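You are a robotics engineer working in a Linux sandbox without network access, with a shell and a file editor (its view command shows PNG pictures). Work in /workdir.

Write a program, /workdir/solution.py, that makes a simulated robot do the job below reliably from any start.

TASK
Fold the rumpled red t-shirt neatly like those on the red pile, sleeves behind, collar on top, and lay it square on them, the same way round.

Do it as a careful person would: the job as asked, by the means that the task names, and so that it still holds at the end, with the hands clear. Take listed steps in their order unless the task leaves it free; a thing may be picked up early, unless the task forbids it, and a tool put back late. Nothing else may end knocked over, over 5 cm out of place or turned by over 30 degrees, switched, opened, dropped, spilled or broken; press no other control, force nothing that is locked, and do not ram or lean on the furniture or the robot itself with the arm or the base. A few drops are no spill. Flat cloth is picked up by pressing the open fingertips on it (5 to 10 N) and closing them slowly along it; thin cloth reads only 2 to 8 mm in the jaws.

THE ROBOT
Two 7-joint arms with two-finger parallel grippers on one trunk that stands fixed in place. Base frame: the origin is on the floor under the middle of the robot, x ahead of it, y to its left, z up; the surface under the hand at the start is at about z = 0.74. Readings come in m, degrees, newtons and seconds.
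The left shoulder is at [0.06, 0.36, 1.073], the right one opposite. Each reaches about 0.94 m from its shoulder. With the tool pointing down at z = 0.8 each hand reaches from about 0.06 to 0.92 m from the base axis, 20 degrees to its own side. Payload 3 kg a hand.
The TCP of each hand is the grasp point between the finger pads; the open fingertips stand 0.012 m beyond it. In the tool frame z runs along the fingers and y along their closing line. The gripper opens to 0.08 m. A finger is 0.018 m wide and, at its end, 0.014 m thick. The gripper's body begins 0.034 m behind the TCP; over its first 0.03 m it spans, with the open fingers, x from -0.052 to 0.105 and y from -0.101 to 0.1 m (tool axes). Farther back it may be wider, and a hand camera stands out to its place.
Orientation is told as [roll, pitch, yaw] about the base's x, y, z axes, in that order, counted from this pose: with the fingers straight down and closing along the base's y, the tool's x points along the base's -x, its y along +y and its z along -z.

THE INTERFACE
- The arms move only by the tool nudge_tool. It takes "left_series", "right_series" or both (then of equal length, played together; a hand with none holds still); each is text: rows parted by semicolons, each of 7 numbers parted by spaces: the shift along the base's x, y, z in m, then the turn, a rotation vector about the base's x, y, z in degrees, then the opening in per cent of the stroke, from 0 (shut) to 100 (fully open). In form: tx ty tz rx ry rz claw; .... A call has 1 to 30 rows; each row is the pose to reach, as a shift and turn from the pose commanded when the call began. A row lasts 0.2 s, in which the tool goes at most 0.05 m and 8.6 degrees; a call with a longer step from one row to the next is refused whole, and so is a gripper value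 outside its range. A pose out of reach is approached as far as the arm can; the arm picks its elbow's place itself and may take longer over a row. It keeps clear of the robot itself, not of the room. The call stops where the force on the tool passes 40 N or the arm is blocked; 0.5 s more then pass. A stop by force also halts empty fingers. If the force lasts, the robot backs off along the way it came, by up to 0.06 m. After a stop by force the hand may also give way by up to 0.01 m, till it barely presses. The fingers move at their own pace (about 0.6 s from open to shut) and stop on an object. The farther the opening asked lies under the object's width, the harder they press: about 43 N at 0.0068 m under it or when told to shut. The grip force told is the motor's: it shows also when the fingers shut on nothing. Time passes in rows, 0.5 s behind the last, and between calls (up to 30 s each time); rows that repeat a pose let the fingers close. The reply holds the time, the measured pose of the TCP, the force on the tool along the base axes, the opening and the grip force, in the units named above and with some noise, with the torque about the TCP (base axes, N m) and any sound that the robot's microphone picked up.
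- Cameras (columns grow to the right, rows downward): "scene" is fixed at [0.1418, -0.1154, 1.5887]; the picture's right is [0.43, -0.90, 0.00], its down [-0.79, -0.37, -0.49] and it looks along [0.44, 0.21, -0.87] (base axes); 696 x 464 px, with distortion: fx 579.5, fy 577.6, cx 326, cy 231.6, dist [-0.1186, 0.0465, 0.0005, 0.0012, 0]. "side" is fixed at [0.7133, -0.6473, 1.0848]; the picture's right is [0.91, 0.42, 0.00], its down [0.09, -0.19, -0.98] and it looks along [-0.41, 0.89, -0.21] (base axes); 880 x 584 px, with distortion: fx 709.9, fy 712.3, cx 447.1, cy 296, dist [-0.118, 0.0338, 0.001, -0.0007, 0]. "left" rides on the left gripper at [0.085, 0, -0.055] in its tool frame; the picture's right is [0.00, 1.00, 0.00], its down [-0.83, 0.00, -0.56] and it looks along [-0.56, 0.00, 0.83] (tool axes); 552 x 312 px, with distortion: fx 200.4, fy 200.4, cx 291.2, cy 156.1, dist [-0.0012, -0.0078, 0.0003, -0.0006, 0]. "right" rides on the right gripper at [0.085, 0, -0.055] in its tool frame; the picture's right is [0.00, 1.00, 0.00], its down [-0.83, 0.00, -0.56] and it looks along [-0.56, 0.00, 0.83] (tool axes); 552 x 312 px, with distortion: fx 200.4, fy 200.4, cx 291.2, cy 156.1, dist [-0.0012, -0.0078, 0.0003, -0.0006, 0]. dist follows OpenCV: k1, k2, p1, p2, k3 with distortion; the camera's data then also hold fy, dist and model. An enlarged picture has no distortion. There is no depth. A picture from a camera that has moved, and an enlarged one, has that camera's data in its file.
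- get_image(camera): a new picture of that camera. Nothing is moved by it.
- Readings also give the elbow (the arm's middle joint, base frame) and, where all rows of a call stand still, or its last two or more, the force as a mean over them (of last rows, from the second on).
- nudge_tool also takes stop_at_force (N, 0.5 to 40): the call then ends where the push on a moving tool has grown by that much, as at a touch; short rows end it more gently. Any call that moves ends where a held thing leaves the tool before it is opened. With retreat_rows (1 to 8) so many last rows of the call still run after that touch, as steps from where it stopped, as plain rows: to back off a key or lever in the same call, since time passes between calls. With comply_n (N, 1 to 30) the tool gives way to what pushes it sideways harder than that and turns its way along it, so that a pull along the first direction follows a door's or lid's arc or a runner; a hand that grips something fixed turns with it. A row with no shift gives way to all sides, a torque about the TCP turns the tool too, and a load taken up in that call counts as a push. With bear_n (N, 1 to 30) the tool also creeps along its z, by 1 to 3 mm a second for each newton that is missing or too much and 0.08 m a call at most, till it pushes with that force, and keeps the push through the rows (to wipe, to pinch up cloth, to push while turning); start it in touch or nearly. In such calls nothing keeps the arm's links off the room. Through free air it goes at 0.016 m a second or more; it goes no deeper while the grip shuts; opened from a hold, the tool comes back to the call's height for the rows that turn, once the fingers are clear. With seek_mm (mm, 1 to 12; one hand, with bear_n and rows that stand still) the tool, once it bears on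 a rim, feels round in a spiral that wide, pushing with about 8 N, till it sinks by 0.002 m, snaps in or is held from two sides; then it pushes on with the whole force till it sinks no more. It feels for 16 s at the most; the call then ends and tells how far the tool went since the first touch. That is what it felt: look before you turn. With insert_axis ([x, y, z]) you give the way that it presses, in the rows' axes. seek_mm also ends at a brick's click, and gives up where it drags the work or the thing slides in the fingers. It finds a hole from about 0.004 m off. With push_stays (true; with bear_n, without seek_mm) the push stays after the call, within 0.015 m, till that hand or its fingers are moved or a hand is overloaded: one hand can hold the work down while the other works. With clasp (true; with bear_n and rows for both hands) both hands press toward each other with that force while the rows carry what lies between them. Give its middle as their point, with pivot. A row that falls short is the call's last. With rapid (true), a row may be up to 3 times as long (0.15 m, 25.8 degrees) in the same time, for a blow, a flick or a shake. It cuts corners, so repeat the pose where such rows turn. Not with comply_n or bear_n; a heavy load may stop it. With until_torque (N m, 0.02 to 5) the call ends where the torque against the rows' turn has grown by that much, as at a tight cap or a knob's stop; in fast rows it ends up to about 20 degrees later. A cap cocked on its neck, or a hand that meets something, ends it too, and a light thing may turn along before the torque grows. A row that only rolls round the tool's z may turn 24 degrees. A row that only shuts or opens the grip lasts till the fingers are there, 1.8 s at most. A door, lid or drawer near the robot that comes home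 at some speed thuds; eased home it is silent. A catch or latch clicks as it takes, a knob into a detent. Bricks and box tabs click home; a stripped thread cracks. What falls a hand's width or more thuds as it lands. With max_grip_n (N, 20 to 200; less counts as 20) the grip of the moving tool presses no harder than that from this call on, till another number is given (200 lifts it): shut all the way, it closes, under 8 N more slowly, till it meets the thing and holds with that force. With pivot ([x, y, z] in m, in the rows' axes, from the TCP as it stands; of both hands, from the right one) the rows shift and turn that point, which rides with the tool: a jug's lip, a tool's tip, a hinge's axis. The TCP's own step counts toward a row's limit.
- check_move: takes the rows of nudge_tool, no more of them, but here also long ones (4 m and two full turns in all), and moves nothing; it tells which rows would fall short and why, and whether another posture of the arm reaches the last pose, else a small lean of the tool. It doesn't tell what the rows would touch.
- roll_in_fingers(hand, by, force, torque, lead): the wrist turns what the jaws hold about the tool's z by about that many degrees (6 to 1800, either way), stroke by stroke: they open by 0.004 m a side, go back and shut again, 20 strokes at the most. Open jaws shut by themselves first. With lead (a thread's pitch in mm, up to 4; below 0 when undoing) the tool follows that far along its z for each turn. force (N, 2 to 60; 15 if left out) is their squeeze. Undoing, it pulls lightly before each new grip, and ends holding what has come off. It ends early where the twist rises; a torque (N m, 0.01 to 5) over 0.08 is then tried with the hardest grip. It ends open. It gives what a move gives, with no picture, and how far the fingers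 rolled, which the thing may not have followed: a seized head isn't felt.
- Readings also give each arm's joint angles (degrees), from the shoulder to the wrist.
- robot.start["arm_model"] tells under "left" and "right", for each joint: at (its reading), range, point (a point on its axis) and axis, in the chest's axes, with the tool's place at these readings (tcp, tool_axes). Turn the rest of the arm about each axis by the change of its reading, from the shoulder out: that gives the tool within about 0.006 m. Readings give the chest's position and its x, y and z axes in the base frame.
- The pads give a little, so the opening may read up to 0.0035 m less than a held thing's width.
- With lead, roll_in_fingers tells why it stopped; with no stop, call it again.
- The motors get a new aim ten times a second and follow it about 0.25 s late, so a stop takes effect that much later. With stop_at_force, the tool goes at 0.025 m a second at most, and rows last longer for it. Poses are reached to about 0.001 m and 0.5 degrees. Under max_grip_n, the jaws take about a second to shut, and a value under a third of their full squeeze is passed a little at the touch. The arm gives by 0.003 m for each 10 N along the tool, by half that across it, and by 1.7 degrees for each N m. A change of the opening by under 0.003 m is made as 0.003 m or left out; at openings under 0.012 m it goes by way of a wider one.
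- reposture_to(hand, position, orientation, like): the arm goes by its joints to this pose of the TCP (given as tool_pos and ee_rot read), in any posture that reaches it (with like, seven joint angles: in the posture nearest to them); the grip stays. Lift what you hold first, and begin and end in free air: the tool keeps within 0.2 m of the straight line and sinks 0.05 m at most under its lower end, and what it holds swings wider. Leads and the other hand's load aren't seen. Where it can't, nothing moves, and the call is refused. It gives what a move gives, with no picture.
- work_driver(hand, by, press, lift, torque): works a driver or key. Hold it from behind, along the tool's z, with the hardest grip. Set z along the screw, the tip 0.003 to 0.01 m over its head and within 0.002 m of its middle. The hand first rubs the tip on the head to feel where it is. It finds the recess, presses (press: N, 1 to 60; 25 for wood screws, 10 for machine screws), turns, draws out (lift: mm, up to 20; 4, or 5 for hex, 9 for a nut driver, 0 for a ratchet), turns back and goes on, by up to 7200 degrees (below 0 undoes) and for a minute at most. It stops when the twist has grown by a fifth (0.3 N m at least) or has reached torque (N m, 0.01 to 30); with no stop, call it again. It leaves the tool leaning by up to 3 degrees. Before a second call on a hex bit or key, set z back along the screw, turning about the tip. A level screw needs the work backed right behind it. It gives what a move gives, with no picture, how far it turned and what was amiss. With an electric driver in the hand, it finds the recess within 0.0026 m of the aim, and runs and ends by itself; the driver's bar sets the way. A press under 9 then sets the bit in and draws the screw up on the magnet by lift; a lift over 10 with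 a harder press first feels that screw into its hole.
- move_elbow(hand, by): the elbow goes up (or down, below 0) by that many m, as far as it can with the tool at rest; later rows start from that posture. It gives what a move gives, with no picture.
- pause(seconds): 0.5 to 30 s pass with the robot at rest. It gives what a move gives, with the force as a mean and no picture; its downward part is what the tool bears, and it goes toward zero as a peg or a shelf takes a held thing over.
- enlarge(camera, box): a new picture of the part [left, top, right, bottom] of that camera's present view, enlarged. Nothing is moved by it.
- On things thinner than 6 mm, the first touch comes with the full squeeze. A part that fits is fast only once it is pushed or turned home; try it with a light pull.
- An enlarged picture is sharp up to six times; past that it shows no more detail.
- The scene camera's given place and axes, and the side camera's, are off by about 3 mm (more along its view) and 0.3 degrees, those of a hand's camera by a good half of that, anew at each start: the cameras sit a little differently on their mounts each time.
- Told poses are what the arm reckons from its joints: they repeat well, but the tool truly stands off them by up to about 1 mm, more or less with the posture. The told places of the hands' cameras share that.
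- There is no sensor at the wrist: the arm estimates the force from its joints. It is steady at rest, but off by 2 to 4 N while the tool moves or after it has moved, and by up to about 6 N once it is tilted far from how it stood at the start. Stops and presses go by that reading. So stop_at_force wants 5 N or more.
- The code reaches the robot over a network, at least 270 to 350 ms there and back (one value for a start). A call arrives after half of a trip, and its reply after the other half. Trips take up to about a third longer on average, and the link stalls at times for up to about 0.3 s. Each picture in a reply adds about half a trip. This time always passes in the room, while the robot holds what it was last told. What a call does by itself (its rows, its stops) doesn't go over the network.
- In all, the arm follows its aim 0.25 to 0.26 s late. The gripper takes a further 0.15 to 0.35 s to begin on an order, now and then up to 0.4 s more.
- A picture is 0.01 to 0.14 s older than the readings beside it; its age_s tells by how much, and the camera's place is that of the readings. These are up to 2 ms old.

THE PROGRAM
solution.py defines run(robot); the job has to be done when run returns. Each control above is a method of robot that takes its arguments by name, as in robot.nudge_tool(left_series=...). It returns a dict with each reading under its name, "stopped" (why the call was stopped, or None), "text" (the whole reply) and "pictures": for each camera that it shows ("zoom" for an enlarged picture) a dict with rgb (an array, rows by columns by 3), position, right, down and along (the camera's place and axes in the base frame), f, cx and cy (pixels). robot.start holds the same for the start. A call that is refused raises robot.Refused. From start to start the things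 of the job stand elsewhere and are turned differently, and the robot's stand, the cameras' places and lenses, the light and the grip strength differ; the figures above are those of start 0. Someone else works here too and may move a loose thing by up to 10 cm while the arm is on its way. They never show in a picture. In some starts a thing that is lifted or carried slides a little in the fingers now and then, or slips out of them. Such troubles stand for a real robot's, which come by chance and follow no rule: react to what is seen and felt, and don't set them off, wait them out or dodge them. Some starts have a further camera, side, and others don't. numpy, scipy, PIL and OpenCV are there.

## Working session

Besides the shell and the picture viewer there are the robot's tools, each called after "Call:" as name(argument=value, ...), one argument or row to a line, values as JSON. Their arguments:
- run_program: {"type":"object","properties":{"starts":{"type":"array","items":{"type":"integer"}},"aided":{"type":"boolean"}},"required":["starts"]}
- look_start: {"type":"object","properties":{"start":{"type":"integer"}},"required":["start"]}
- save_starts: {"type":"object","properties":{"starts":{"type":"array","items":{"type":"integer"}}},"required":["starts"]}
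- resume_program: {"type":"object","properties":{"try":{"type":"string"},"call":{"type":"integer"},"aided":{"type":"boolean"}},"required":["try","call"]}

Start 0 reads:
time_s: 0.0
left_tool_pos: [0.5336, 0.1873, 1.0687]
left_ee_rot: [0.0, 0.0, 0.0]
left_wrist_force: [0.0, 0.0, 0.0]
left_wrist_torque: [0.0, 0.0, 0.0]
left_finger_gap: 0.08
left_finger_force: 0.1
left_joint angles: [15.1, -7.1, 4.9, 127.2, 0.7, 59.9, 19.5]
left_elbow: [0.0987, 0.3419, 1.3969]
right_tool_pos: [0.4778, -0.2096, 1.0485]
right_ee_rot: [0.0, 0.0, 0.1]
right_wrist_force: [0.0, 0.0, 0.0]
right_wrist_torque: [0.0, 0.0, 0.0]
right_finger_gap: 0.08
right_finger_force: 0.1
right_joint angles: [10.9, -16.5, 8.5, 139.9, 2.9, 56.4, 17.4]
right_elbow: [0.0471, -0.3501, 1.399]
chest position: [0.0002, 0.0001, 1.0728]
chest axes: [[1.0, 0.0004, 0.0], [-0.0004, 1.0, 0.0], [0.0, 0.0, 1.0]]
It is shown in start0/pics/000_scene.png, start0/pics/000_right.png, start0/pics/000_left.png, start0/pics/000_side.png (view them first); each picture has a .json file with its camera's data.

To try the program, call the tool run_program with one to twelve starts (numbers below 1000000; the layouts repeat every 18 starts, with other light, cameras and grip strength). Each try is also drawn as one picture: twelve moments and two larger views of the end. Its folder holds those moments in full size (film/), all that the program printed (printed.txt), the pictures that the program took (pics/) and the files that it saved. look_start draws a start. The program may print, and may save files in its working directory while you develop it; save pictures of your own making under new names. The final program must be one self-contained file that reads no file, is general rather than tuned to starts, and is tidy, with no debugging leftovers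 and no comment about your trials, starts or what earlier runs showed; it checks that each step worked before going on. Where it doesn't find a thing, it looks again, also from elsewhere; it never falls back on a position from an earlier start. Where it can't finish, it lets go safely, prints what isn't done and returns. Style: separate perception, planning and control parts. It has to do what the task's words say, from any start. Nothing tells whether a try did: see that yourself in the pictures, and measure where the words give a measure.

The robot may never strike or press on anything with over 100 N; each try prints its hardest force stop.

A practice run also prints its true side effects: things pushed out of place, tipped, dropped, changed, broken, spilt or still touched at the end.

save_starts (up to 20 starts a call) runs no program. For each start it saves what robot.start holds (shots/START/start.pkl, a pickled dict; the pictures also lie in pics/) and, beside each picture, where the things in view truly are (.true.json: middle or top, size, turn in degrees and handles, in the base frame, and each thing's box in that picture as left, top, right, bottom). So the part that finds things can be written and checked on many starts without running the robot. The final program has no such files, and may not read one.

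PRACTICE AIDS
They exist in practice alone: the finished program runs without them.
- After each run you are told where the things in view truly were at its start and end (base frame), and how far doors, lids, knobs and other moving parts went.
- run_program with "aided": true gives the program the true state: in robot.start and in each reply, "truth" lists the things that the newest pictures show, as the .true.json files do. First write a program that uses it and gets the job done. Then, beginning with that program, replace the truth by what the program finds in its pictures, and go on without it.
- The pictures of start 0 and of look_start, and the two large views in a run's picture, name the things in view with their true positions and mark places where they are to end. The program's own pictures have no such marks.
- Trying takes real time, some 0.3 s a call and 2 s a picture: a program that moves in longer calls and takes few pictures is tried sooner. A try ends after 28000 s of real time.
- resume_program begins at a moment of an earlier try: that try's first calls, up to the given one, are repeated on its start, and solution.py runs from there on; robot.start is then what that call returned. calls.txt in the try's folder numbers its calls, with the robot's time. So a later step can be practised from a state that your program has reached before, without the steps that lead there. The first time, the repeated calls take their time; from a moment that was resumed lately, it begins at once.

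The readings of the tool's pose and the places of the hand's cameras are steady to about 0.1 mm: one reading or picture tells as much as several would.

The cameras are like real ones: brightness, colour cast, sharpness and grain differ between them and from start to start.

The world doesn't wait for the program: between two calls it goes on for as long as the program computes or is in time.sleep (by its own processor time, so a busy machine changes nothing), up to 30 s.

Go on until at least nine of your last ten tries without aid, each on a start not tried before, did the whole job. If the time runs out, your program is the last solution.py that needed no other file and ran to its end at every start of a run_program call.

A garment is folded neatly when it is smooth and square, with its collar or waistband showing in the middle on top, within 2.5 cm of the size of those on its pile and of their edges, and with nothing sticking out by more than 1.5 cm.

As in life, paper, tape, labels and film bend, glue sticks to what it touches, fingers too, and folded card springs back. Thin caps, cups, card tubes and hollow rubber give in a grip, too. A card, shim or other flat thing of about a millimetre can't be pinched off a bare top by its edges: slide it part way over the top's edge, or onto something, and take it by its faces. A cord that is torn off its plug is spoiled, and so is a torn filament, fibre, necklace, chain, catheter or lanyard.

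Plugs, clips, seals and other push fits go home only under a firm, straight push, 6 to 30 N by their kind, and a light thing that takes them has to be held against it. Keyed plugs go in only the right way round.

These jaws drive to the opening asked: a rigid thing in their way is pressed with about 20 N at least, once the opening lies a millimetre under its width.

```bash
cd /workdir; ls -laR . | head -50; cat start0/pics/*.json; nproc; free -g; python3 -V; pip list 2>/dev/null
```

```text
.:
total 16
drwxr-xr-x  4 agent agent 4096 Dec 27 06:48 .
drwxr-xr-x 22 root  root  4096 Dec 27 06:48 ..
drwxr-xr-x  2 agent agent 4096 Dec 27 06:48 pics
drwxr-xr-x  3 agent agent 4096 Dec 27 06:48 start0

./pics:
total 8
drwxr-xr-x 2 agent agent 4096 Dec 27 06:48 .
drwxr-xr-x 4 agent agent 4096 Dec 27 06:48 ..

./start0:
total 12
drwxr-xr-x 3 agent agent 4096 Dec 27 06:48 .
drwxr-xr-x 4 agent agent 4096 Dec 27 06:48 ..
drwxr-xr-x 2 agent agent 4096 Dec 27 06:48 pics

./start0/pics:
total 1556
drwxr-xr-x 2 agent agent   4096 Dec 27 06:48 .
drwxr-xr-x 3 agent agent   4096 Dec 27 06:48 ..
-rw-r--r-- 1 agent agent    275 Jan  1  1970 000_left.json
-rw-r--r-- 1 agent agent 177768 Jan  1  1970 000_left.png
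-rw-r--r-- 1 agent agent    273 Jan  1  1970 000_right.json
-rw-r--r-- 1 agent agent 219991 Jan  1  1970 000_right.png
-rw-r--r-- 1 agent agent    275 Jan  1  1970 000_scene.json
-rw-r--r-- 1 agent agent 448494 Jan  1  1970 000_scene.png
-rw-r--r-- 1 agent agent    274 Jan  1  1970 000_side.json
-rw-r--r-- 1 agent agent 715883 Jan  1  1970 000_side.png
{"position": [0.4482, 0.1863, 1.1239], "right": [-0.0027, 1.0, -0.0002], "down": [0.8282, 0.0024, 0.5603], "along": [0.5603, 0.0014, -0.8282], "f": 200.4, "cx": 291.2, "cy": 156.1, "fy": 200.4, "dist": [-0.0012, -0.0078, 0.0003, -0.0006, 0], "model": "radial", "age_s": 0.04}{"position": [0.3935, -0.209, 1.1035], "right": [-0.0032, 1.0, -0.0007], "down": [0.8278, 0.003, 0.561], "along": [0.561, 0.0012, -0.8278], "f": 200.4, "cx": 291.2, "cy": 156.1, "fy": 200.4, "dist": [-0.0012, -0.0078, 0.0003, -0.0006, 0], "model": "radial", "age_s": 0.038}{"position": [0.1418, -0.1154, 1.5887], "right": [0.4289, -0.9034, 0.0], "down": [-0.7865, -0.3734, -0.492], "along": [0.4445, 0.211, -0.8706], "f": 579.5, "cx": 326.0, "cy": 231.6, "fy": 577.6, "dist": [-0.1186, 0.0465, 0.0005, 0.0012, 0], "model": "radial", "age_s": 0.105}{"position": [0.7133, -0.6473, 1.0848], "right": [0.9069, 0.4214, 0.0], "down": [0.0887, -0.1908, -0.9776], "along": [-0.412, 0.8866, -0.2104], "f": 709.9, "cx": 447.1, "cy": 296.0, "fy": 712.3, "dist": [-0.118, 0.0338, 0.001, -0.0007, 0], "model": "radial", "age_s": 0.106}2
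               total        used        free      shared  buff/cache   available
Mem:               3           0           3           0           0           3
Swap:              0           0           0
Python 3.13.15
```

View /workdir/start0/pics/000_scene.png

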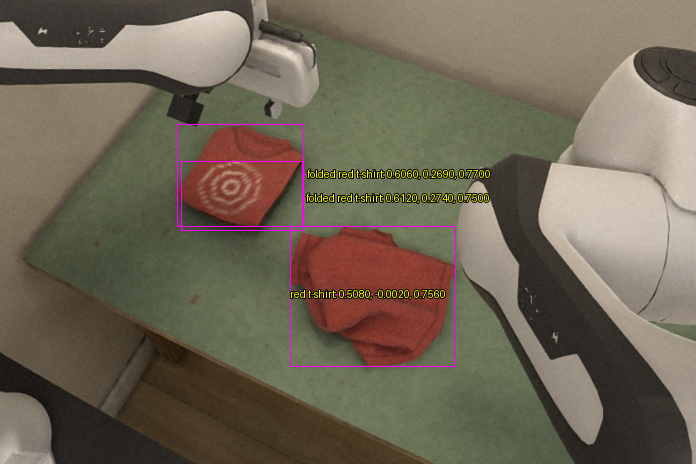

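View /workdir/start0/pics/000_side.png

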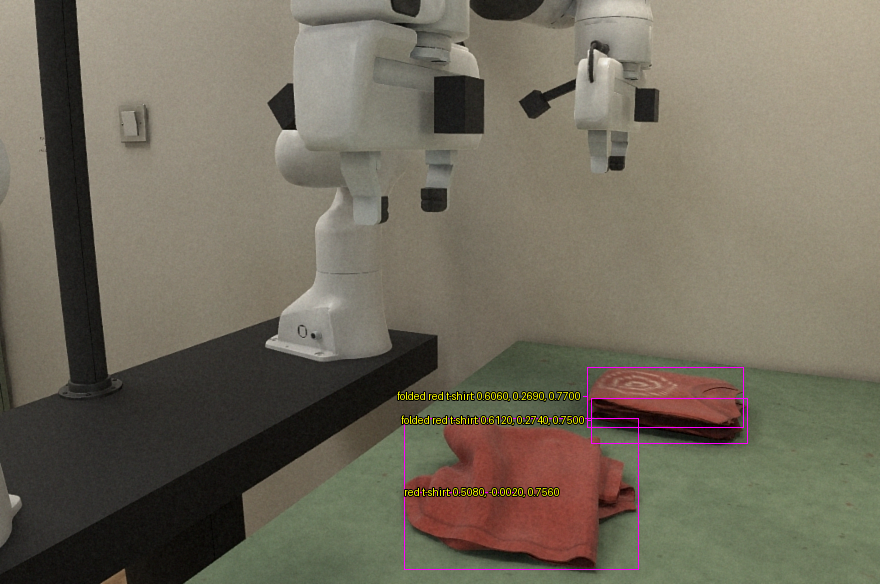

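View /workdir/start0/pics/000_left.png

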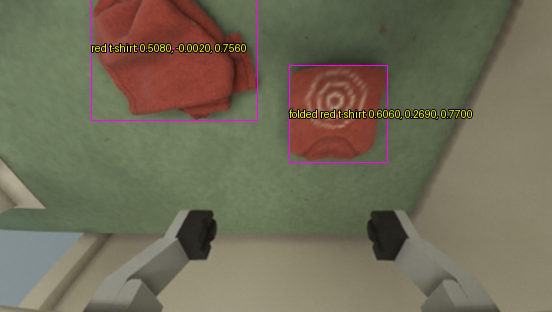

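View /workdir/start0/pics/000_right.png

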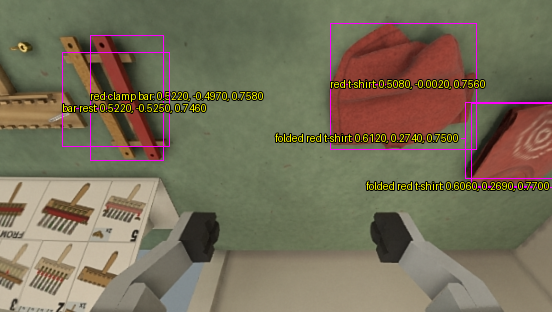

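Call:
save_starts(
  starts=[0,1,2,3,4,5,6,7,8,9,10,11,12,13,14,15,16,17],
)

```text
shots/0: start.pkl, pics/000_scene.true.json, pics/000_right.true.json, pics/000_left.true.json, pics/000_side.true.json
shots/1: start.pkl, pics/000_scene.true.json, pics/000_right.true.json, pics/000_left.true.json, pics/000_side.true.json
shots/2: start.pkl, pics/000_scene.true.json, pics/000_right.true.json, pics/000_left.true.json, pics/000_side.true.json
shots/3: start.pkl, pics/000_scene.true.json, pics/000_right.true.json, pics/000_left.true.json, pics/000_side.true.json
shots/4: start.pkl, pics/000_scene.true.json, pics/000_right.true.json, pics/000_left.true.json, pics/000_side.true.json
shots/5: start.pkl, pics/000_scene.true.json, pics/000_right.true.json, pics/000_left.true.json, pics/000_side.true.json
shots/6: start.pkl, pics/000_scene.true.json, pics/000_right.true.json, pics/000_left.true.json, pics/000_side.true.json
shots/7: start.pkl, pics/000_scene.true.json, pics/000_right.true.json, pics/000_left.true.json, pics/000_side.true.json
shots/8: start.pkl, pics/000_scene.true.json, pics/000_right.true.json, pics/000_left.true.json, pics/000_side.true.json
shots/9: start.pkl, pics/000_scene.true.json, pics/000_right.true.json, pics/000_left.true.json, pics/000_side.true.json
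shots/10: start.pkl, pics/000_scene.true.json, pics/000_right.true.json, pics/000_left.true.json, pics/000_side.true.json
shots/11: start.pkl, pics/000_scene.true.json, pics/000_right.true.json, pics/000_left.true.json, pics/000_side.true.json
shots/12: start.pkl, pics/000_scene.true.json, pics/000_right.true.json, pics/000_left.true.json, pics/000_side.true.json
shots/13: start.pkl, pics/000_scene.true.json, pics/000_right.true.json, pics/000_left.true.json, pics/000_side.true.json
shots/14: start.pkl, pics/000_scene.true.json, pics/000_right.true.json, pics/000_left.true.json, pics/000_side.true.json
shots/15: start.pkl, pics/000_scene.true.json, pics/000_right.true.json, pics/000_left.true.json, pics/000_side.true.json
shots/16: start.pkl, pics/000_scene.true.json, pics/000_right.true.json, pics/000_left.true.json, pics/000_side.true.json
shots/17: start.pkl, pics/000_scene.true.json, pics/000_right.true.json, pics/000_left.true.json, pics/000_side.true.json
```

```bash
cd /workdir; ls shots/0 shots/0/pics; cat shots/0/pics/000_scene.true.json; echo; python3 -c "
import pickle,numpy as np
s=pickle.load(open('shots/0/start.pkl','rb'))
for k,v in s.items():
    if k=='pictures':
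        for c,p in v.items(): print(c,{a:(b if a!='rgb' else b.shape) for a,b in p.items()})
    else: print(k,repr(v))
import cv2,scipy; print(cv2.__version__,scipy.__version__,np.__version__)
"; python3 -c "import pkgutil; print([m.name for m in pkgutil.iter_modules() if 'site-packages' in str(m.module_finder)])"; which gcc g++ cc clang
```

```text
shots/0:
pics
start.pkl

shots/0/pics:
000_left.json
000_left.png
000_left.true.json
000_right.json
000_right.png
000_right.true.json
000_scene.json
000_scene.png
000_scene.true.json
000_side.json
000_side.png
000_side.true.json
{"time_s": 0.0, "things": [{"name": "red t-shirt", "centre": [0.508, -0.002, 0.756], "corners": [[0.422, -0.111, 0.742], [0.603, -0.126, 0.752], [0.551, 0.123, 0.753], [0.464, 0.099, 0.742]], "top_z": 0.799, "own_corners": [[0.432, -0.047, 0.742], [0.603, -0.126, 0.752], [0.59, -0.022, 0.749], [0.538, 0.106, 0.741]], "lies_open": 0.36, "neck": [0.59, -0.051, 0.747], "box": [290, 226, 455, 366]}, {"name": "folded red t-shirt", "centre": [0.606, 0.269, 0.77], "size": [0.18, 0.199, 0.02], "yaw": -88.0, "tilt": 0, "foot_top_z": [0.76, 0.781], "box": [177, 124, 303, 226]}, {"name": "folded red t-shirt", "centre": [0.612, 0.274, 0.75], "size": [0.18, 0.199, 0.02], "yaw": -90.0, "tilt": 0, "foot_top_z": [0.737, 0.762], "box": [181, 161, 302, 230]}, {"name": "red clamp bar", "centre": [0.522, -0.497, 0.758], "size": [0.224, 0.022, 0.012], "yaw": 0.0, "tilt": 0, "foot_top_z": [0.752, 0.764]}, {"name": "bar rest", "centre": [0.522, -0.525, 0.746], "size": [0.11, 0.172, 0.012], "yaw": -90.0, "tilt": 0, "foot_top_z": [0.74, 0.752]}]}
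stopped None
text 'time_s: 0.0\nleft_tool_pos: [0.5336, 0.1873, 1.0687]\nleft_ee_rot: [0.0, 0.0, 0.0]\nleft_wrist_force: [0.0, 0.0, 0.0]\nleft_wrist_torque: [0.0, 0.0, 0.0]\nleft_finger_gap: 0.08\nleft_finger_force: 0.1\nleft_joint angles: [15.1, -7.1, 4.9, 127.2, 0.7, 59.9, 19.5]\nleft_elbow: [0.0987, 0.3419, 1.3969]\nright_tool_pos: [0.4778, -0.2096, 1.0485]\nright_ee_rot: [0.0, 0.0, 0.1]\nright_wrist_force: [0.0, 0.0, 0.0]\nright_wrist_torque: [0.0, 0.0, 0.0]\nright_finger_gap: 0.08\nright_finger_force: 0.1\nright_joint angles: [10.9, -16.5, 8.5, 139.9, 2.9, 56.4, 17.4]\nright_elbow: [0.0471, -0.3501, 1.399]\nchest position: [0.0002, 0.0001, 1.0728]\nchest axes: [[1.0, 0.0004, 0.0], [-0.0004, 1.0, 0.0], [0.0, 0.0, 1.0]]'
time_s 0.0
left_tool_pos [0.5336, 0.1873, 1.0687]
left_ee_rot [0.0, 0.0, 0.0]
left_wrist_force [0.0, 0.0, 0.0]
left_wrist_torque [0.0, 0.0, 0.0]
left_finger_gap 0.08
left_finger_force 0.1
left_joint angles [15.1, -7.1, 4.9, 127.2, 0.7, 59.9, 19.5]
left_elbow [0.0987, 0.3419, 1.3969]
right_tool_pos [0.4778, -0.2096, 1.0485]
right_ee_rot [0.0, 0.0, 0.1]
right_wrist_force [0.0, 0.0, 0.0]
right_wrist_torque [0.0, 0.0, 0.0]
right_finger_gap 0.08
right_finger_force 0.1
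right_joint angles [10.9, -16.5, 8.5, 139.9, 2.9, 56.4, 17.4]
right_elbow [0.0471, -0.3501, 1.399]
chest position [0.0002, 0.0001, 1.0728]
chest axes [[1.0, 0.0004, 0.0], [-0.0004, 1.0, 0.0], [0.0, 0.0, 1.0]]
scene {'position': array([ 0.1418, -0.1154,  1.5887]), 'right': array([ 0.4289, -0.9034,  0.    ]), 'down': array([-0.7865, -0.3734, -0.492 ]), 'along': array([ 0.4445,  0.211 , -0.8706]), 'f': 579.5, 'cx': 326.0, 'cy': 231.6, 'fy': 577.6, 'dist': array([-0.1186,  0.0465,  0.0005,  0.0012,  0.    ]), 'model': 'radial', 'age_s': 0.105, 'rgb': (464, 696, 3)}
right {'position': array([ 0.3935, -0.209 ,  1.1035]), 'right': array([-3.2e-03,  1.0e+00, -7.0e-04]), 'down': array([0.8278, 0.003 , 0.561 ]), 'along': array([ 0.561 ,  0.0012, -0.8278]), 'f': 200.4, 'cx': 291.2, 'cy': 156.1, 'fy': 200.4, 'dist': array([-0.0012, -0.0078,  0.0003, -0.0006,  0.    ]), 'model': 'radial', 'age_s': 0.038, 'rgb': (312, 552, 3)}
left {'position': array([0.4482, 0.1863, 1.1239]), 'right': array([-2.7e-03,  1.0e+00, -2.0e-04]), 'down': array([0.8282, 0.0024, 0.5603]), 'along': array([ 0.5603,  0.0014, -0.8282]), 'f': 200.4, 'cx': 291.2, 'cy': 156.1, 'fy': 200.4, 'dist': array([-0.0012, -0.0078,  0.0003, -0.0006,  0.    ]), 'model': 'radial', 'age_s': 0.04, 'rgb': (312, 552, 3)}
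side {'position': array([ 0.7133, -0.6473,  1.0848]), 'right': array([0.9069, 0.4214, 0.    ]), 'down': array([ 0.0887, -0.1908, -0.9776]), 'along': array([-0.412 ,  0.8866, -0.2104]), 'f': 709.9, 'cx': 447.1, 'cy': 296.0, 'fy': 712.3, 'dist': array([-0.118 ,  0.0338,  0.001 , -0.0007,  0.    ]), 'model': 'radial', 'age_s': 0.106, 'rgb': (584, 880, 3)}
arm_model {'left': {'at': [15.05, -7.14, 4.86, 127.19, 0.71, 59.95, 19.54], 'range': [[-164.0, 164.0], [-99.0, 99.0], [-164.0, 164.0], [6.0, 174.0], [-164.0, 164.0], [-33.0, 179.0], [-209.0, 119.0]], 'point': [[0.06, 0.36, 0.0], [0.06, 0.36, 0.0], [0.0221, 0.3702, 0.3135], [0.099, 0.3423, 0.3238], [0.4508, 0.2164, 0.2027], [0.4508, 0.2164, 0.2027], [0.5337, 0.187, 0.0957]], 'axis': [[0.0, 0.0, -1.0], [0.2597, 0.9657, 0.0], [0.12, -0.0323, -0.9922], [0.34, 0.9404, 0.0105], [-0.8156, 0.2893, 0.5011], [0.3342, 0.9425, -0.0002], [0.0004, 0.0, 1.0]], 'slides': [False, False, False, False, False, False, False], 'tcp': [0.5337, 0.187, -0.0043], 'tool_axes': [[-1.0, -0.0004, 0.0004], [-0.0004, 1.0, 0.0], [-0.0004, 0.0, -1.0]]}, 'right': {'at': [10.91, -16.48, 8.52, 139.89, 2.85, 56.44, 17.45], 'range': [[-164.0, 164.0], [-99.0, 99.0], [-164.0, 164.0], [6.0, 174.0], [-164.0, 164.0], [-33.0, 179.0], [-209.0, 119.0]], 'point': [[0.06, -0.36, 0.0], [0.06, -0.36, 0.0], [-0.028, -0.377, 0.303], [0.0465, -0.3502, 0.3262], [0.3939, -0.2363, 0.1826], [0.3939, -0.2363, 0.1826], [0.4778, -0.2099, 0.0756]], 'axis': [[0.0, 0.0, 1.0], [-0.1893, 0.9819, 0.0], [-0.2785, -0.0537, 0.9589], [-0.3268, 0.9442, -0.042], [0.7948, 0.2505, -0.5527], [-0.3009, 0.9536, -0.0005], [0.0003, -0.0005, -1.0]], 'slides': [False, False, False, False, False, False, False], 'tcp': [0.4779, -0.2099, -0.0244], 'tool_axes': [[-1.0, -0.0011, -0.0003], [-0.0011, 1.0, -0.0005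], [0.0003, -0.0005, -1.0]]}}
4.12.0 1.16.1 2.3.5
['OpenGL', 'PIL', 'absl', 'etils', 'fsspec', 'glfw', 'importlib_resources', 'mujoco', 'numpy', 'scipy', 'typing_extensions', 'zipp']which: no gcc in (/usr/local/sbin:/usr/local/bin:/usr/sbin:/usr/bin:/sbin:/bin)
which: no g++ in (/usr/local/sbin:/usr/local/bin:/usr/sbin:/usr/bin:/sbin:/bin)
which: no cc in (/usr/local/sbin:/usr/local/bin:/usr/sbin:/usr/bin:/sbin:/bin)
which: no clang in (/usr/local/sbin:/usr/local/bin:/usr/sbin:/usr/bin:/sbin:/bin)
```

```bash
cd /workdir; mkdir -p view; cat > mont.py <<'E'
import cv2,numpy as np
def mont(ims,cols,w=None,labels=None):
    if w: ims=[cv2.resize(i,(w,int(i.shape[0]*w/i.shape[1])),interpolation=cv2.INTER_AREA if w<i.shape[1] else cv2.INTER_CUBIC) for i in ims]
    H=max(i.shape[0] for i in ims);W=max(i.shape[1] for i in ims)
    rows=(len(ims)+cols-1)//cols
    o=np.zeros((rows*H,cols*W,3),np.uint8)
    for k,i in enumerate(ims):
        if i.ndim==2: i=cv2.cvtColor(i,cv2.COLOR_GRAY2BGR)
        r,c=divmod(k,cols); o[r*H:r*H+i.shape[0],c*W:c*W+i.shape[1]]=i
        if labels: cv2.putText(o,str(labels[k]),(c*W+4,r*H+16),0,0.5,(0,255,255),1,cv2.LINE_AA)
    return o
E
python3 -c "
from mont import *
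import pickle,json
for g in range(2):
    ims=[];
    for s in range(g*9,g*9+9):
        d=pickle.load(open(f'shots/{s}/start.pkl','rb')); ims.append(d['pictures']['scene']['rgb'][...,::-1].copy())
    cv2.imwrite(f'view/scenes{g}.png',mont(ims,3,620,list(range(g*9,g*9+9))))
for s in range(18):
    d=pickle.load(open(f'shots/{s}/start.pkl','rb'))
    p=d['pictures']['scene']
    print(s,list(d['pictures']),p['position'],p['along'],p['f'],p['rgb'].shape,d['left_tool_pos'],d['right_tool_pos'],d['chest position'])
"
```

```text
0 ['scene', 'right', 'left', 'side'] [ 0.1418 -0.1154  1.5887] [ 0.4445  0.211  -0.8706] 579.5 (464, 696, 3) [0.5336, 0.1873, 1.0687] [0.4778, -0.2096, 1.0485] [0.0002, 0.0001, 1.0728]
1 ['scene', 'right', 'left', 'side'] [0.6955 0.0382 1.714 ] [-0.3168 -0.0286 -0.9481] 579.5 (464, 696, 3) [0.5874, 0.3122, 1.0825] [0.6236, -0.3044, 1.0469] [-0.0001, -0.0001, 1.073]
2 ['scene', 'right', 'left', 'side'] [ 0.311  -0.1919  1.6789] [ 0.2183  0.3449 -0.9129] 579.5 (464, 696, 3) [0.6675, 0.1726, 1.0223] [0.5155, -0.3243, 1.0164] [-0.0001, -0.0001, 1.0729]
3 ['scene', 'right', 'left', 'side'] [ 0.24   -0.1763  1.6717] [ 0.2569  0.4015 -0.8791] 579.5 (464, 696, 3) [0.5787, 0.3276, 1.0354] [0.5203, -0.2297, 1.0781] [0.0002, -0.0, 1.073]
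4 ['scene', 'right', 'left', 'side'] [ 0.2348 -0.1307  1.6446] [ 0.2644  0.3687 -0.8912] 579.5 (464, 696, 3) [0.5823, 0.3353, 1.0078] [0.4973, -0.1724, 0.9877] [0.0, -0.0002, 1.073]
5 ['scene', 'right', 'left', 'side'] [ 0.4141 -0.0069  1.7355] [ 0.0075  0.0336 -0.9994] 579.5 (464, 696, 3) [0.6074, 0.3454, 0.9878] [0.6169, -0.2262, 1.0716] [-0.0001, -0.0001, 1.0729]
6 ['scene', 'right', 'left', 'side'] [0.2417 0.196  1.6437] [ 0.246  -0.37   -0.8958] 579.5 (464, 696, 3) [0.6391, 0.2587, 0.9865] [0.5322, -0.1949, 1.0573] [0.0, 0.0, 1.073]
7 ['scene', 'right', 'left', 'side'] [ 0.4698 -0.0627  1.6522] [ 0.1618  0.1302 -0.9782] 579.5 (464, 696, 3) [0.6043, 0.3193, 1.0697] [0.5416, -0.1821, 0.9939] [0.0, 0.0001, 1.0731]
8 ['scene', 'right', 'left', 'side'] [ 6.8270e-01 -1.0000e-03  1.6519e+00] [-0.3881  0.0233 -0.9213] 579.5 (464, 696, 3) [0.5578, 0.2231, 1.0457] [0.5828, -0.2351, 1.0756] [-0.0, 0.0, 1.073]
9 ['scene', 'right', 'left', 'side'] [0.672  0.1369 1.5619] [-0.3334 -0.0741 -0.9399] 579.5 (464, 696, 3) [0.4478, 0.2741, 1.0168] [0.4812, -0.0614, 0.9941] [-0.0002, 0.0001, 1.0731]
10 ['scene', 'right', 'left', 'side'] [0.7929 0.0968 1.6447] [-0.3815 -0.2105 -0.9001] 579.5 (464, 696, 3) [0.6254, 0.3034, 1.0531] [0.4798, -0.2401, 1.0013] [-0.0001, -0.0, 1.073]
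11 ['scene', 'right', 'left', 'side'] [ 0.2922 -0.2771  1.6728] [ 0.1888  0.4643 -0.8653] 579.5 (464, 696, 3) [0.6601, 0.1641, 1.0872] [0.6371, -0.2717, 1.0307] [0.0, 0.0, 1.0729]
12 ['scene', 'right', 'left', 'side'] [0.1175 0.3585 1.9933] [ 0.2942 -0.3646 -0.8835] 579.5 (464, 696, 3) [0.5719, 0.3378, 0.9888] [0.6348, -0.1696, 1.0501] [0.0001, 0.0002, 1.0729]
13 ['scene', 'right', 'left', 'side'] [0.1751 0.0514 1.6574] [ 0.4145 -0.1513 -0.8974] 574.7 (464, 696, 3) [0.4662, 0.2704, 1.0339] [0.6489, -0.2156, 1.073] [0.0, -0.0002, 1.073]
14 ['scene', 'right', 'left', 'side'] [ 0.3567 -0.1727  1.6793] [ 0.1483  0.3439 -0.9272] 579.5 (464, 696, 3) [0.6563, 0.163, 1.0671] [0.6211, -0.2789, 1.0137] [-0.0, -0.0, 1.0731]
15 ['scene', 'right', 'left', 'side'] [ 0.2541 -0.2654  1.6593] [ 0.2106  0.4564 -0.8645] 579.5 (464, 696, 3) [0.6314, 0.1968, 1.0196] [0.5696, -0.3028, 1.0653] [0.0001, 0.0001, 1.0731]
16 ['scene', 'right', 'left', 'side'] [ 0.3022 -0.2072  1.6864] [ 0.2357  0.373  -0.8974] 579.5 (464, 696, 3) [0.6519, 0.205, 1.0588] [0.5877, -0.3085, 1.0016] [-0.0, 0.0001, 1.0729]
17 ['scene', 'right', 'left', 'side'] [ 0.2737 -0.2318  1.6632] [ 0.3308  0.4294 -0.8404] 579.5 (464, 696, 3) [0.5632, 0.327, 1.0842] [0.5707, -0.2704, 1.0311] [0.0001, -0.0, 1.0732]
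```

View /workdir/view/scenes0.png

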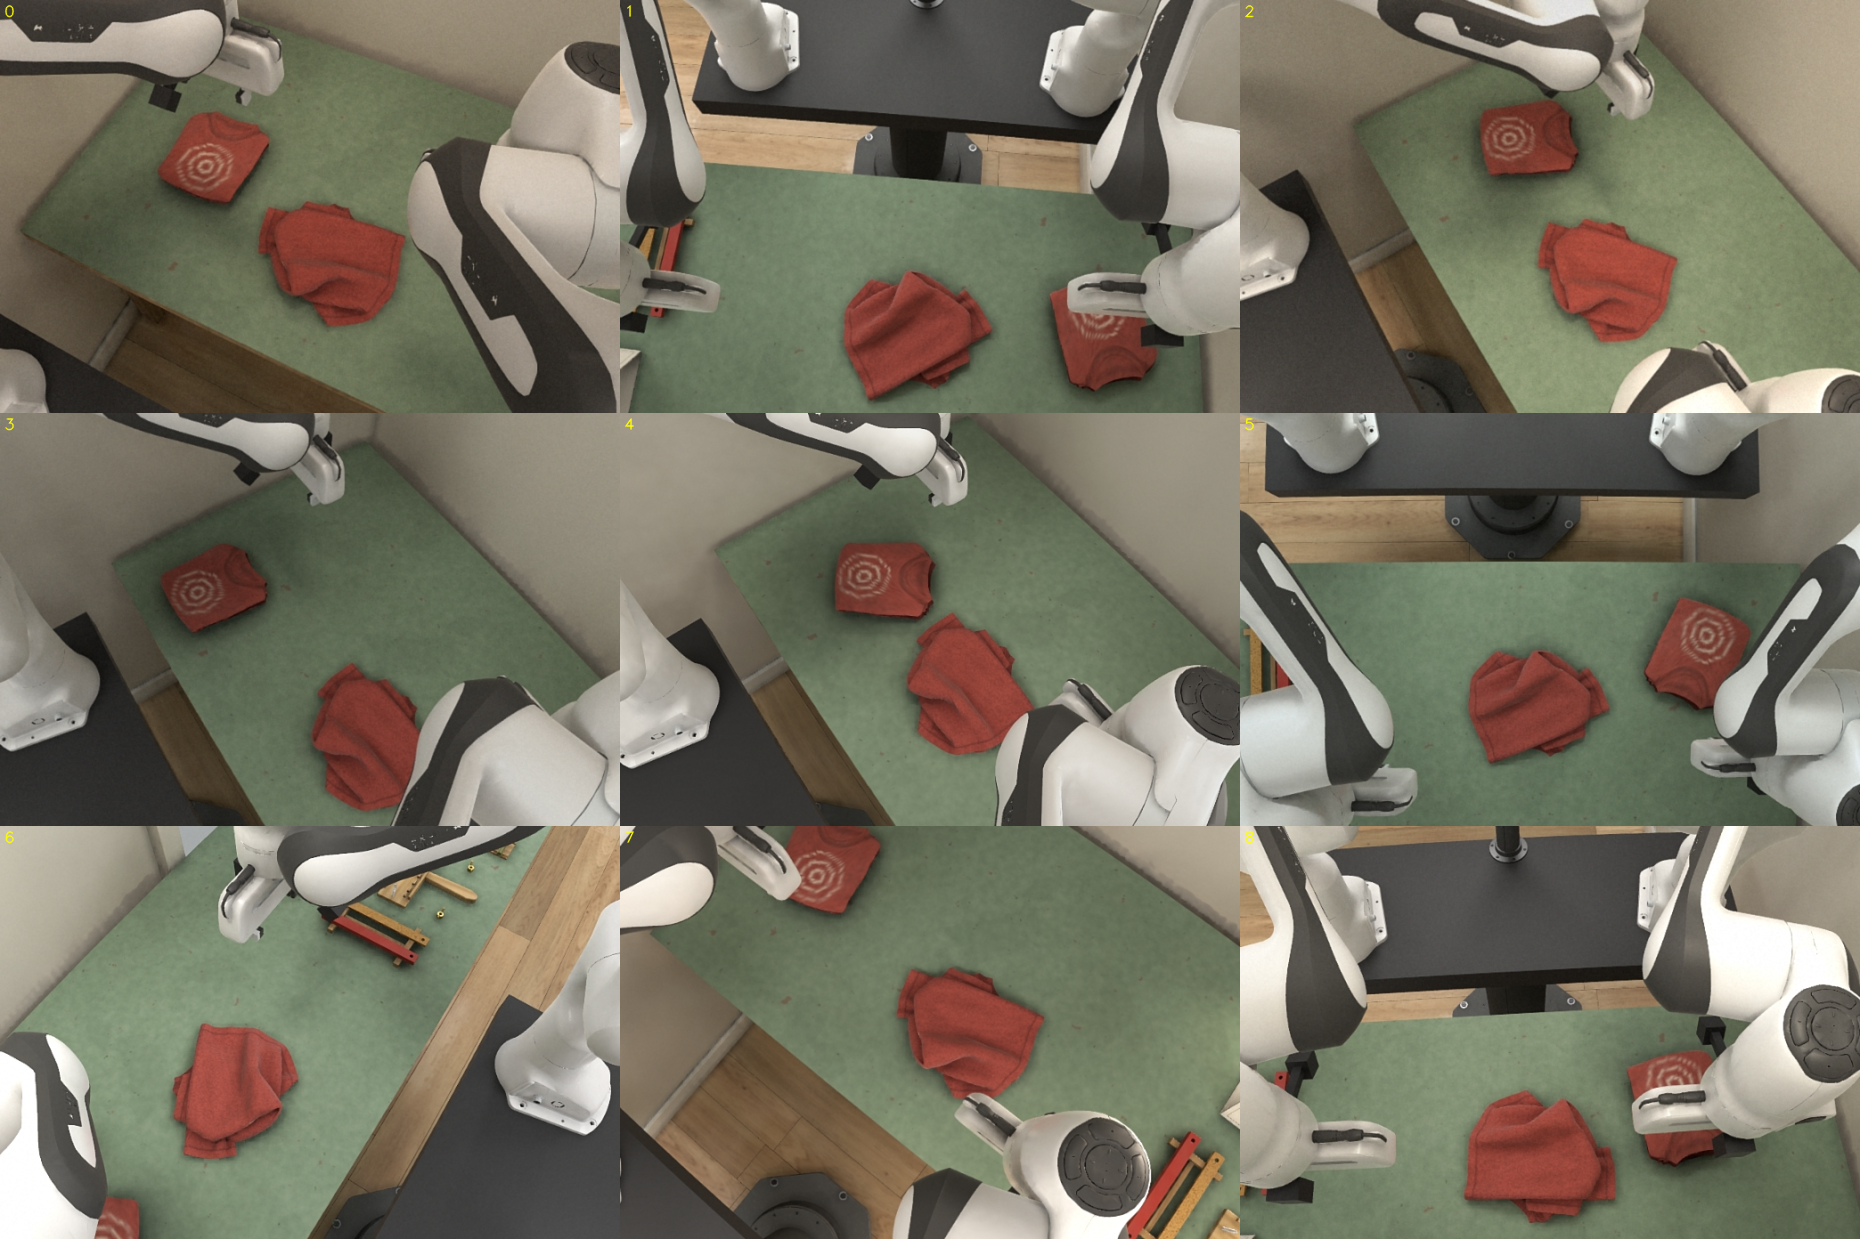

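View /workdir/view/scenes1.png

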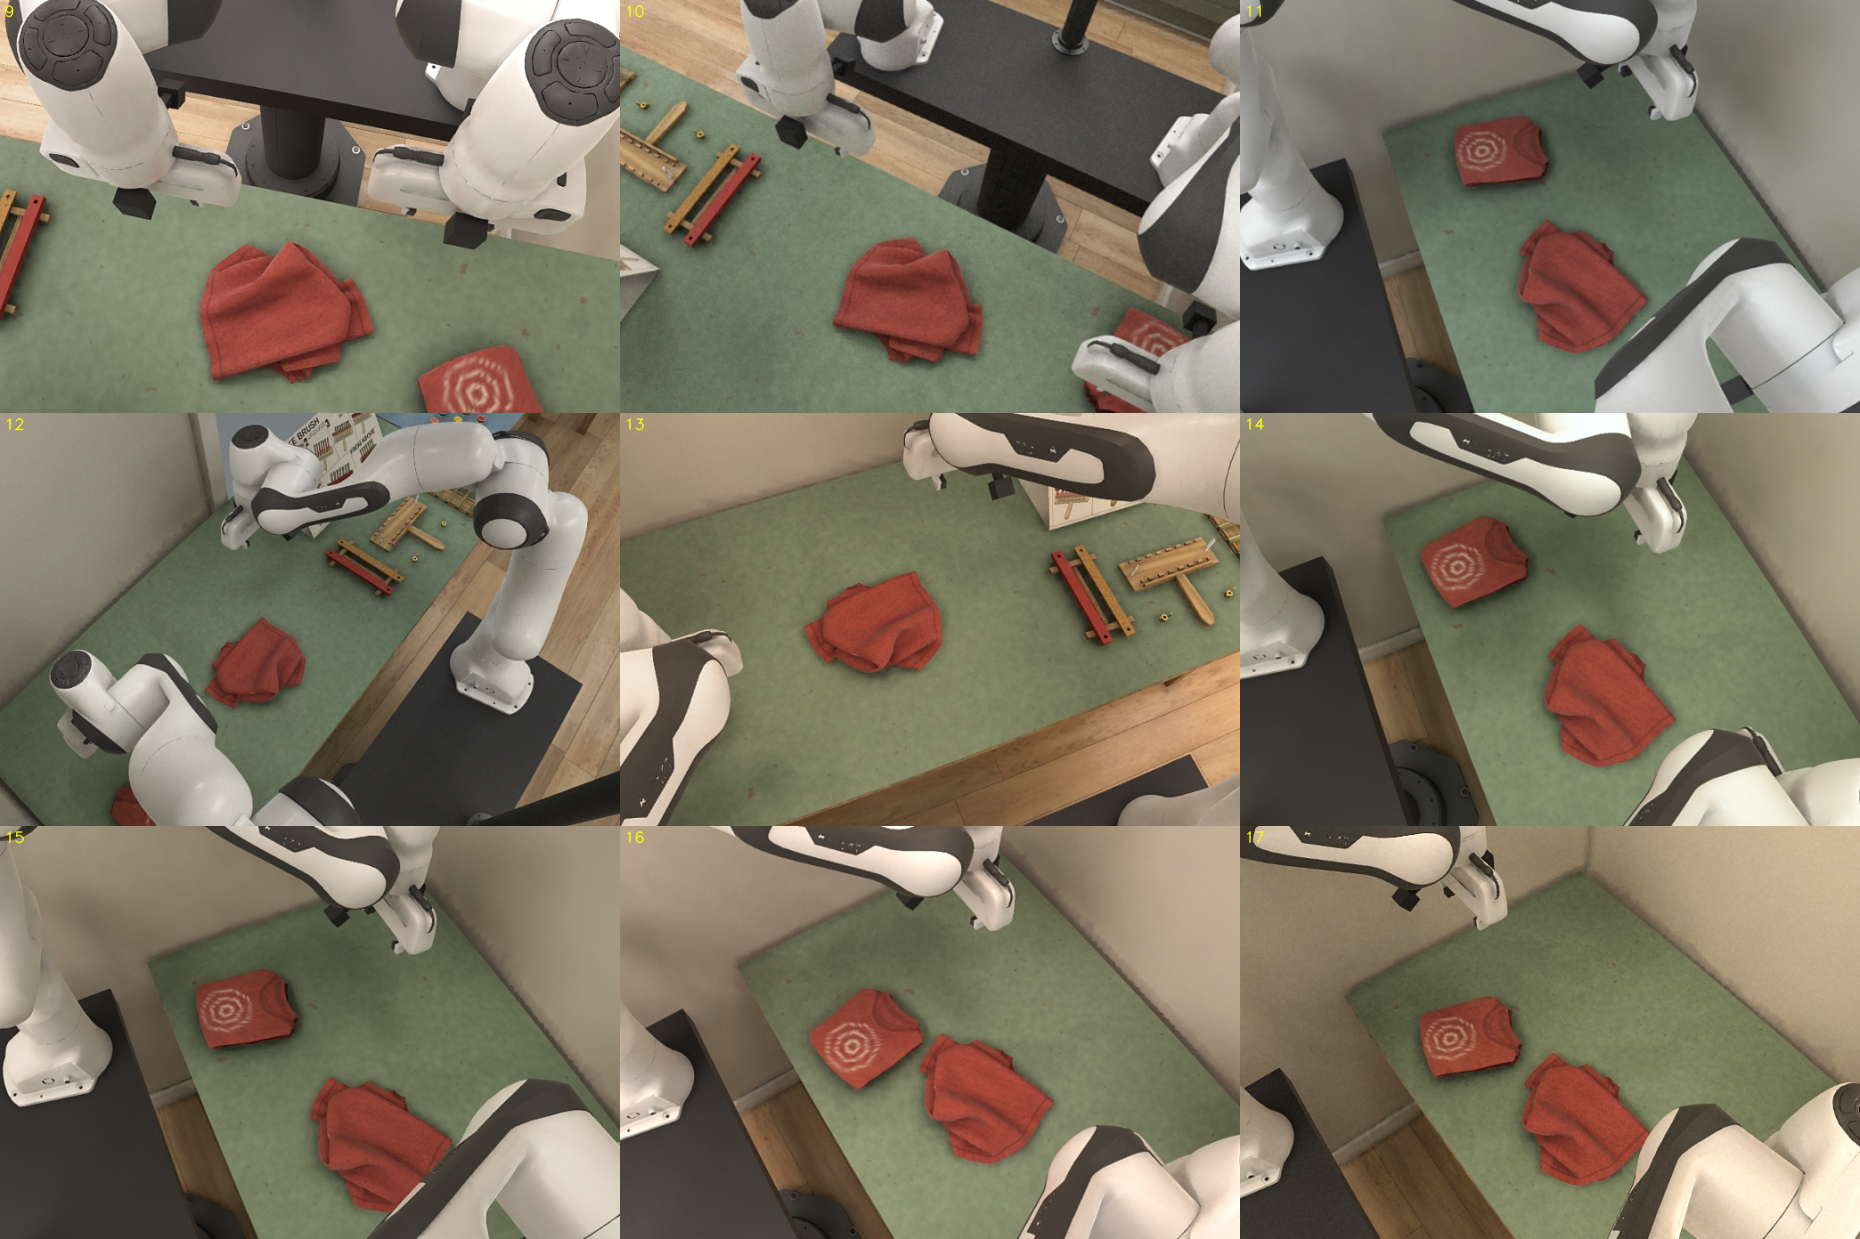

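```bash
cd /workdir; python3 -c "
import json
for s in range(18):
    T={}
    for c in ['scene','left','right','side']:
        for t in json.load(open(f'shots/{s}/pics/000_{c}.true.json'))['things']:
            T[(t['name'],tuple(t['centre']))]=t
    print('==',s)
    for t in T.values():
        if t['name']=='red t-shirt': print('   SHIRT',t['centre'],t['top_z'],t['lies_open'])
        elif 'shirt' in t['name']: print('   ',t['name'],t['centre'],t.get('size'),t.get('yaw'),t.get('foot_top_z'))
    print('   other:',[(t['name'],t['centre'][:2]) for t in T.values() if 'shirt' not in t['name']])
"; python3 -c "import mujoco; print(mujoco.__version__)"
```

```text
== 0
   SHIRT [0.508, -0.002, 0.756] 0.799 0.36
    folded red t-shirt [0.606, 0.269, 0.77] [0.18, 0.199, 0.02] -88.0 [0.76, 0.781]
    folded red t-shirt [0.612, 0.274, 0.75] [0.18, 0.199, 0.02] -90.0 [0.737, 0.762]
   other: [('red clamp bar', [0.522, -0.497]), ('bar rest', [0.522, -0.525])]
== 1
   SHIRT [0.604, 0.049, 0.756] 0.8 0.36
    folded red t-shirt [0.585, 0.383, 0.77] [0.18, 0.199, 0.02] -72.0 [0.76, 0.781]
    folded red t-shirt [0.588, 0.394, 0.75] [0.18, 0.199, 0.02] -74.0 [0.737, 0.762]
   other: [('red clamp bar', [0.522, -0.447]), ('bar rest', [0.522, -0.475]), ('cork strip', [0.522, -0.503])]
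== 2
   SHIRT [0.566, -0.026, 0.756] 0.8 0.36
    folded red t-shirt [0.608, 0.283, 0.77] [0.18, 0.199, 0.02] -114.0 [0.76, 0.781]
    folded red t-shirt [0.611, 0.285, 0.75] [0.18, 0.199, 0.02] -116.0 [0.737, 0.762]
   other: [('red clamp bar', [0.522, -0.497]), ('bar rest', [0.522, -0.525]), ('cork strip', [0.522, -0.553])]
== 3
   SHIRT [0.498, -0.024, 0.756] 0.8 0.36
    folded red t-shirt [0.416, 0.387, 0.77] [0.18, 0.199, 0.02] -91.0 [0.76, 0.781]
    folded red t-shirt [0.422, 0.392, 0.75] [0.18, 0.199, 0.02] -93.0 [0.737, 0.762]
   other: [('red clamp bar', [0.472, -0.447]), ('bar rest', [0.472, -0.475]), ('cork strip', [0.472, -0.503])]
== 4
   SHIRT [0.504, 0.09, 0.756] 0.799 0.36
    folded red t-shirt [0.507, 0.34, 0.77] [0.18, 0.199, 0.02] -127.0 [0.76, 0.781]
    folded red t-shirt [0.507, 0.344, 0.75] [0.18, 0.199, 0.02] -130.0 [0.737, 0.762]
   other: [('red clamp bar', [0.472, -0.397]), ('bar rest', [0.472, -0.425]), ('cork strip', [0.472, -0.453])]
== 5
   SHIRT [0.579, 0.05, 0.756] 0.799 0.36
    folded red t-shirt [0.489, 0.354, 0.77] [0.18, 0.199, 0.02] -112.0 [0.76, 0.781]
    folded red t-shirt [0.492, 0.356, 0.75] [0.18, 0.199, 0.02] -115.0 [0.737, 0.762]
   other: [('red clamp bar', [0.522, -0.447]), ('bar rest', [0.522, -0.475]), ('cork strip', [0.522, -0.503])]
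== 6
   SHIRT [0.509, -0.001, 0.756] 0.799 0.37
    folded red t-shirt [0.554, 0.352, 0.77] [0.18, 0.199, 0.02] -59.0 [0.76, 0.781]
    folded red t-shirt [0.554, 0.358, 0.75] [0.18, 0.199, 0.02] -61.0 [0.737, 0.762]
   other: [('red clamp bar', [0.472, -0.447]), ('bar rest', [0.472, -0.475]), ('cork strip', [0.472, -0.503])]
== 7
   SHIRT [0.682, 0.0, 0.756] 0.799 0.36
    folded red t-shirt [0.777, 0.395, 0.77] [0.18, 0.199, 0.02] -74.0 [0.76, 0.781]
    folded red t-shirt [0.781, 0.405, 0.75] [0.18, 0.199, 0.02] -76.0 [0.737, 0.762]
   other: [('red clamp bar', [0.672, -0.447]), ('bar rest', [0.672, -0.475]), ('cork strip', [0.672, -0.503])]
== 8
   SHIRT [0.543, 0.038, 0.756] 0.799 0.37
    folded red t-shirt [0.467, 0.285, 0.77] [0.18, 0.199, 0.02] -79.0 [0.76, 0.781]
    folded red t-shirt [0.472, 0.295, 0.75] [0.18, 0.199, 0.02] -82.0 [0.737, 0.762]
   other: [('red clamp bar', [0.472, -0.447]), ('bar rest', [0.472, -0.475]), ('cork strip', [0.472, -0.503])]
== 9
   SHIRT [0.552, 0.112, 0.756] 0.8 0.36
    folded red t-shirt [0.653, 0.43, 0.77] [0.18, 0.199, 0.02] -60.0 [0.76, 0.781]
    folded red t-shirt [0.654, 0.437, 0.75] [0.18, 0.199, 0.02] -63.0 [0.737, 0.762]
   other: [('red clamp bar', [0.572, -0.347]), ('bar rest', [0.572, -0.375]), ('cork strip', [0.572, -0.403])]
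== 10
   SHIRT [0.568, -0.011, 0.756] 0.8 0.37
    folded red t-shirt [0.497, 0.392, 0.77] [0.18, 0.199, 0.02] -96.0 [0.76, 0.781]
    folded red t-shirt [0.502, 0.396, 0.75] [0.18, 0.199, 0.02] -98.0 [0.737, 0.762]
   other: [('red clamp bar', [0.572, -0.447]), ('bar rest', [0.572, -0.475]), ('cork strip', [0.572, -0.503])]
== 11
   SHIRT [0.505, 0.039, 0.756] 0.799 0.37
    folded red t-shirt [0.489, 0.362, 0.77] [0.18, 0.199, 0.02] -101.0 [0.76, 0.781]
    folded red t-shirt [0.493, 0.365, 0.75] [0.18, 0.199, 0.02] -103.0 [0.737, 0.762]
   other: [('red clamp bar', [0.472, -0.497]), ('bar rest', [0.472, -0.525]), ('cork strip', [0.472, -0.553])]
== 12
   SHIRT [0.516, 0.021, 0.756] 0.799 0.36
    folded red t-shirt [0.458, 0.425, 0.77] [0.18, 0.199, 0.02] -95.0 [0.76, 0.781]
    folded red t-shirt [0.464, 0.429, 0.75] [0.18, 0.199, 0.02] -97.0 [0.737, 0.762]
   other: [('red clamp bar', [0.472, -0.397]), ('bar rest', [0.472, -0.425]), ('cork strip', [0.472, -0.453])]
== 13
   SHIRT [0.604, -0.023, 0.756] 0.799 0.36
    folded red t-shirt [0.567, 0.385, 0.77] [0.18, 0.199, 0.02] -63.0 [0.76, 0.781]
    folded red t-shirt [0.569, 0.393, 0.75] [0.18, 0.199, 0.02] -65.0 [0.737, 0.762]
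   other: [('red clamp bar', [0.522, -0.447]), ('bar rest', [0.522, -0.475]), ('cork strip', [0.522, -0.503])]
== 14
   SHIRT [0.569, 0.0, 0.756] 0.799 0.36
    folded red t-shirt [0.458, 0.338, 0.77] [0.18, 0.199, 0.02] -83.0 [0.76, 0.781]
    folded red t-shirt [0.463, 0.347, 0.75] [0.18, 0.199, 0.02] -85.0 [0.737, 0.762]
   other: [('red clamp bar', [0.522, -0.497]), ('bar rest', [0.522, -0.525]), ('cork strip', [0.522, -0.553])]
== 15
   SHIRT [0.509, -0.037, 0.756] 0.8 0.36
    folded red t-shirt [0.41, 0.304, 0.77] [0.18, 0.199, 0.02] -99.0 [0.76, 0.781]
    folded red t-shirt [0.415, 0.308, 0.75] [0.18, 0.199, 0.02] -102.0 [0.737, 0.762]
   other: [('red clamp bar', [0.472, -0.497]), ('bar rest', [0.472, -0.525]), ('cork strip', [0.472, -0.553])]
== 16
   SHIRT [0.576, 0.01, 0.756] 0.799 0.36
    folded red t-shirt [0.462, 0.214, 0.77] [0.18, 0.199, 0.02] -79.0 [0.76, 0.781]
    folded red t-shirt [0.466, 0.223, 0.75] [0.18, 0.199, 0.02] -82.0 [0.737, 0.762]
   other: [('red clamp bar', [0.522, -0.497]), ('bar rest', [0.522, -0.525]), ('cork strip', [0.522, -0.553])]
== 17
   SHIRT [0.584, 0.048, 0.756] 0.799 0.36
    folded red t-shirt [0.519, 0.302, 0.77] [0.18, 0.199, 0.02] -110.0 [0.76, 0.781]
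    folded red t-shirt [0.522, 0.305, 0.75] [0.18, 0.199, 0.02] -113.0 [0.737, 0.762]
   other: [('red clamp bar', [0.572, -0.447]), ('bar rest', [0.572, -0.475]), ('cork strip', [0.572, -0.503])]
3.10.0
```

```bash
cd /workdir; cat > solution.py <<'E'
import numpy as np, cv2, pickle, time
def run(robot):
    s=robot.start
    print(s.get('truth'))
    t=time.time()
    def proj(p,P):
        d=np.array(P)-p['position']; z=d@p['along']
        return p['cx']+p['f']*(d@p['right'])/z, p['cy']+p['f']*(d@p['down'])/z
    for th in s['truth']:
        if 'shirt' in th['name'] and th['centre'][2]>0.752:
            for cam in ('scene','side'):
                u,v=proj(s['pictures'][cam],th['centre'])
                w=110 if cam=='scene' else 140
                r=robot.enlarge(camera=cam,box=[int(u-w),int(v-w*2/3),int(u+w),int(v+w*2/3)])
                print(r['pictures']['zoom']['rgb'].shape, r['text'][-300:], time.time()-t)
    r=robot.get_image(camera='left')
    print(r.keys(), r['text'])
    r=robot.nudge_tool(left_series='0 0 0.01 0 0 0 100')
    print(r.keys(), r['pictures'].keys(), r['text'], time.time()-t)
E
```

```text
(no output)
```

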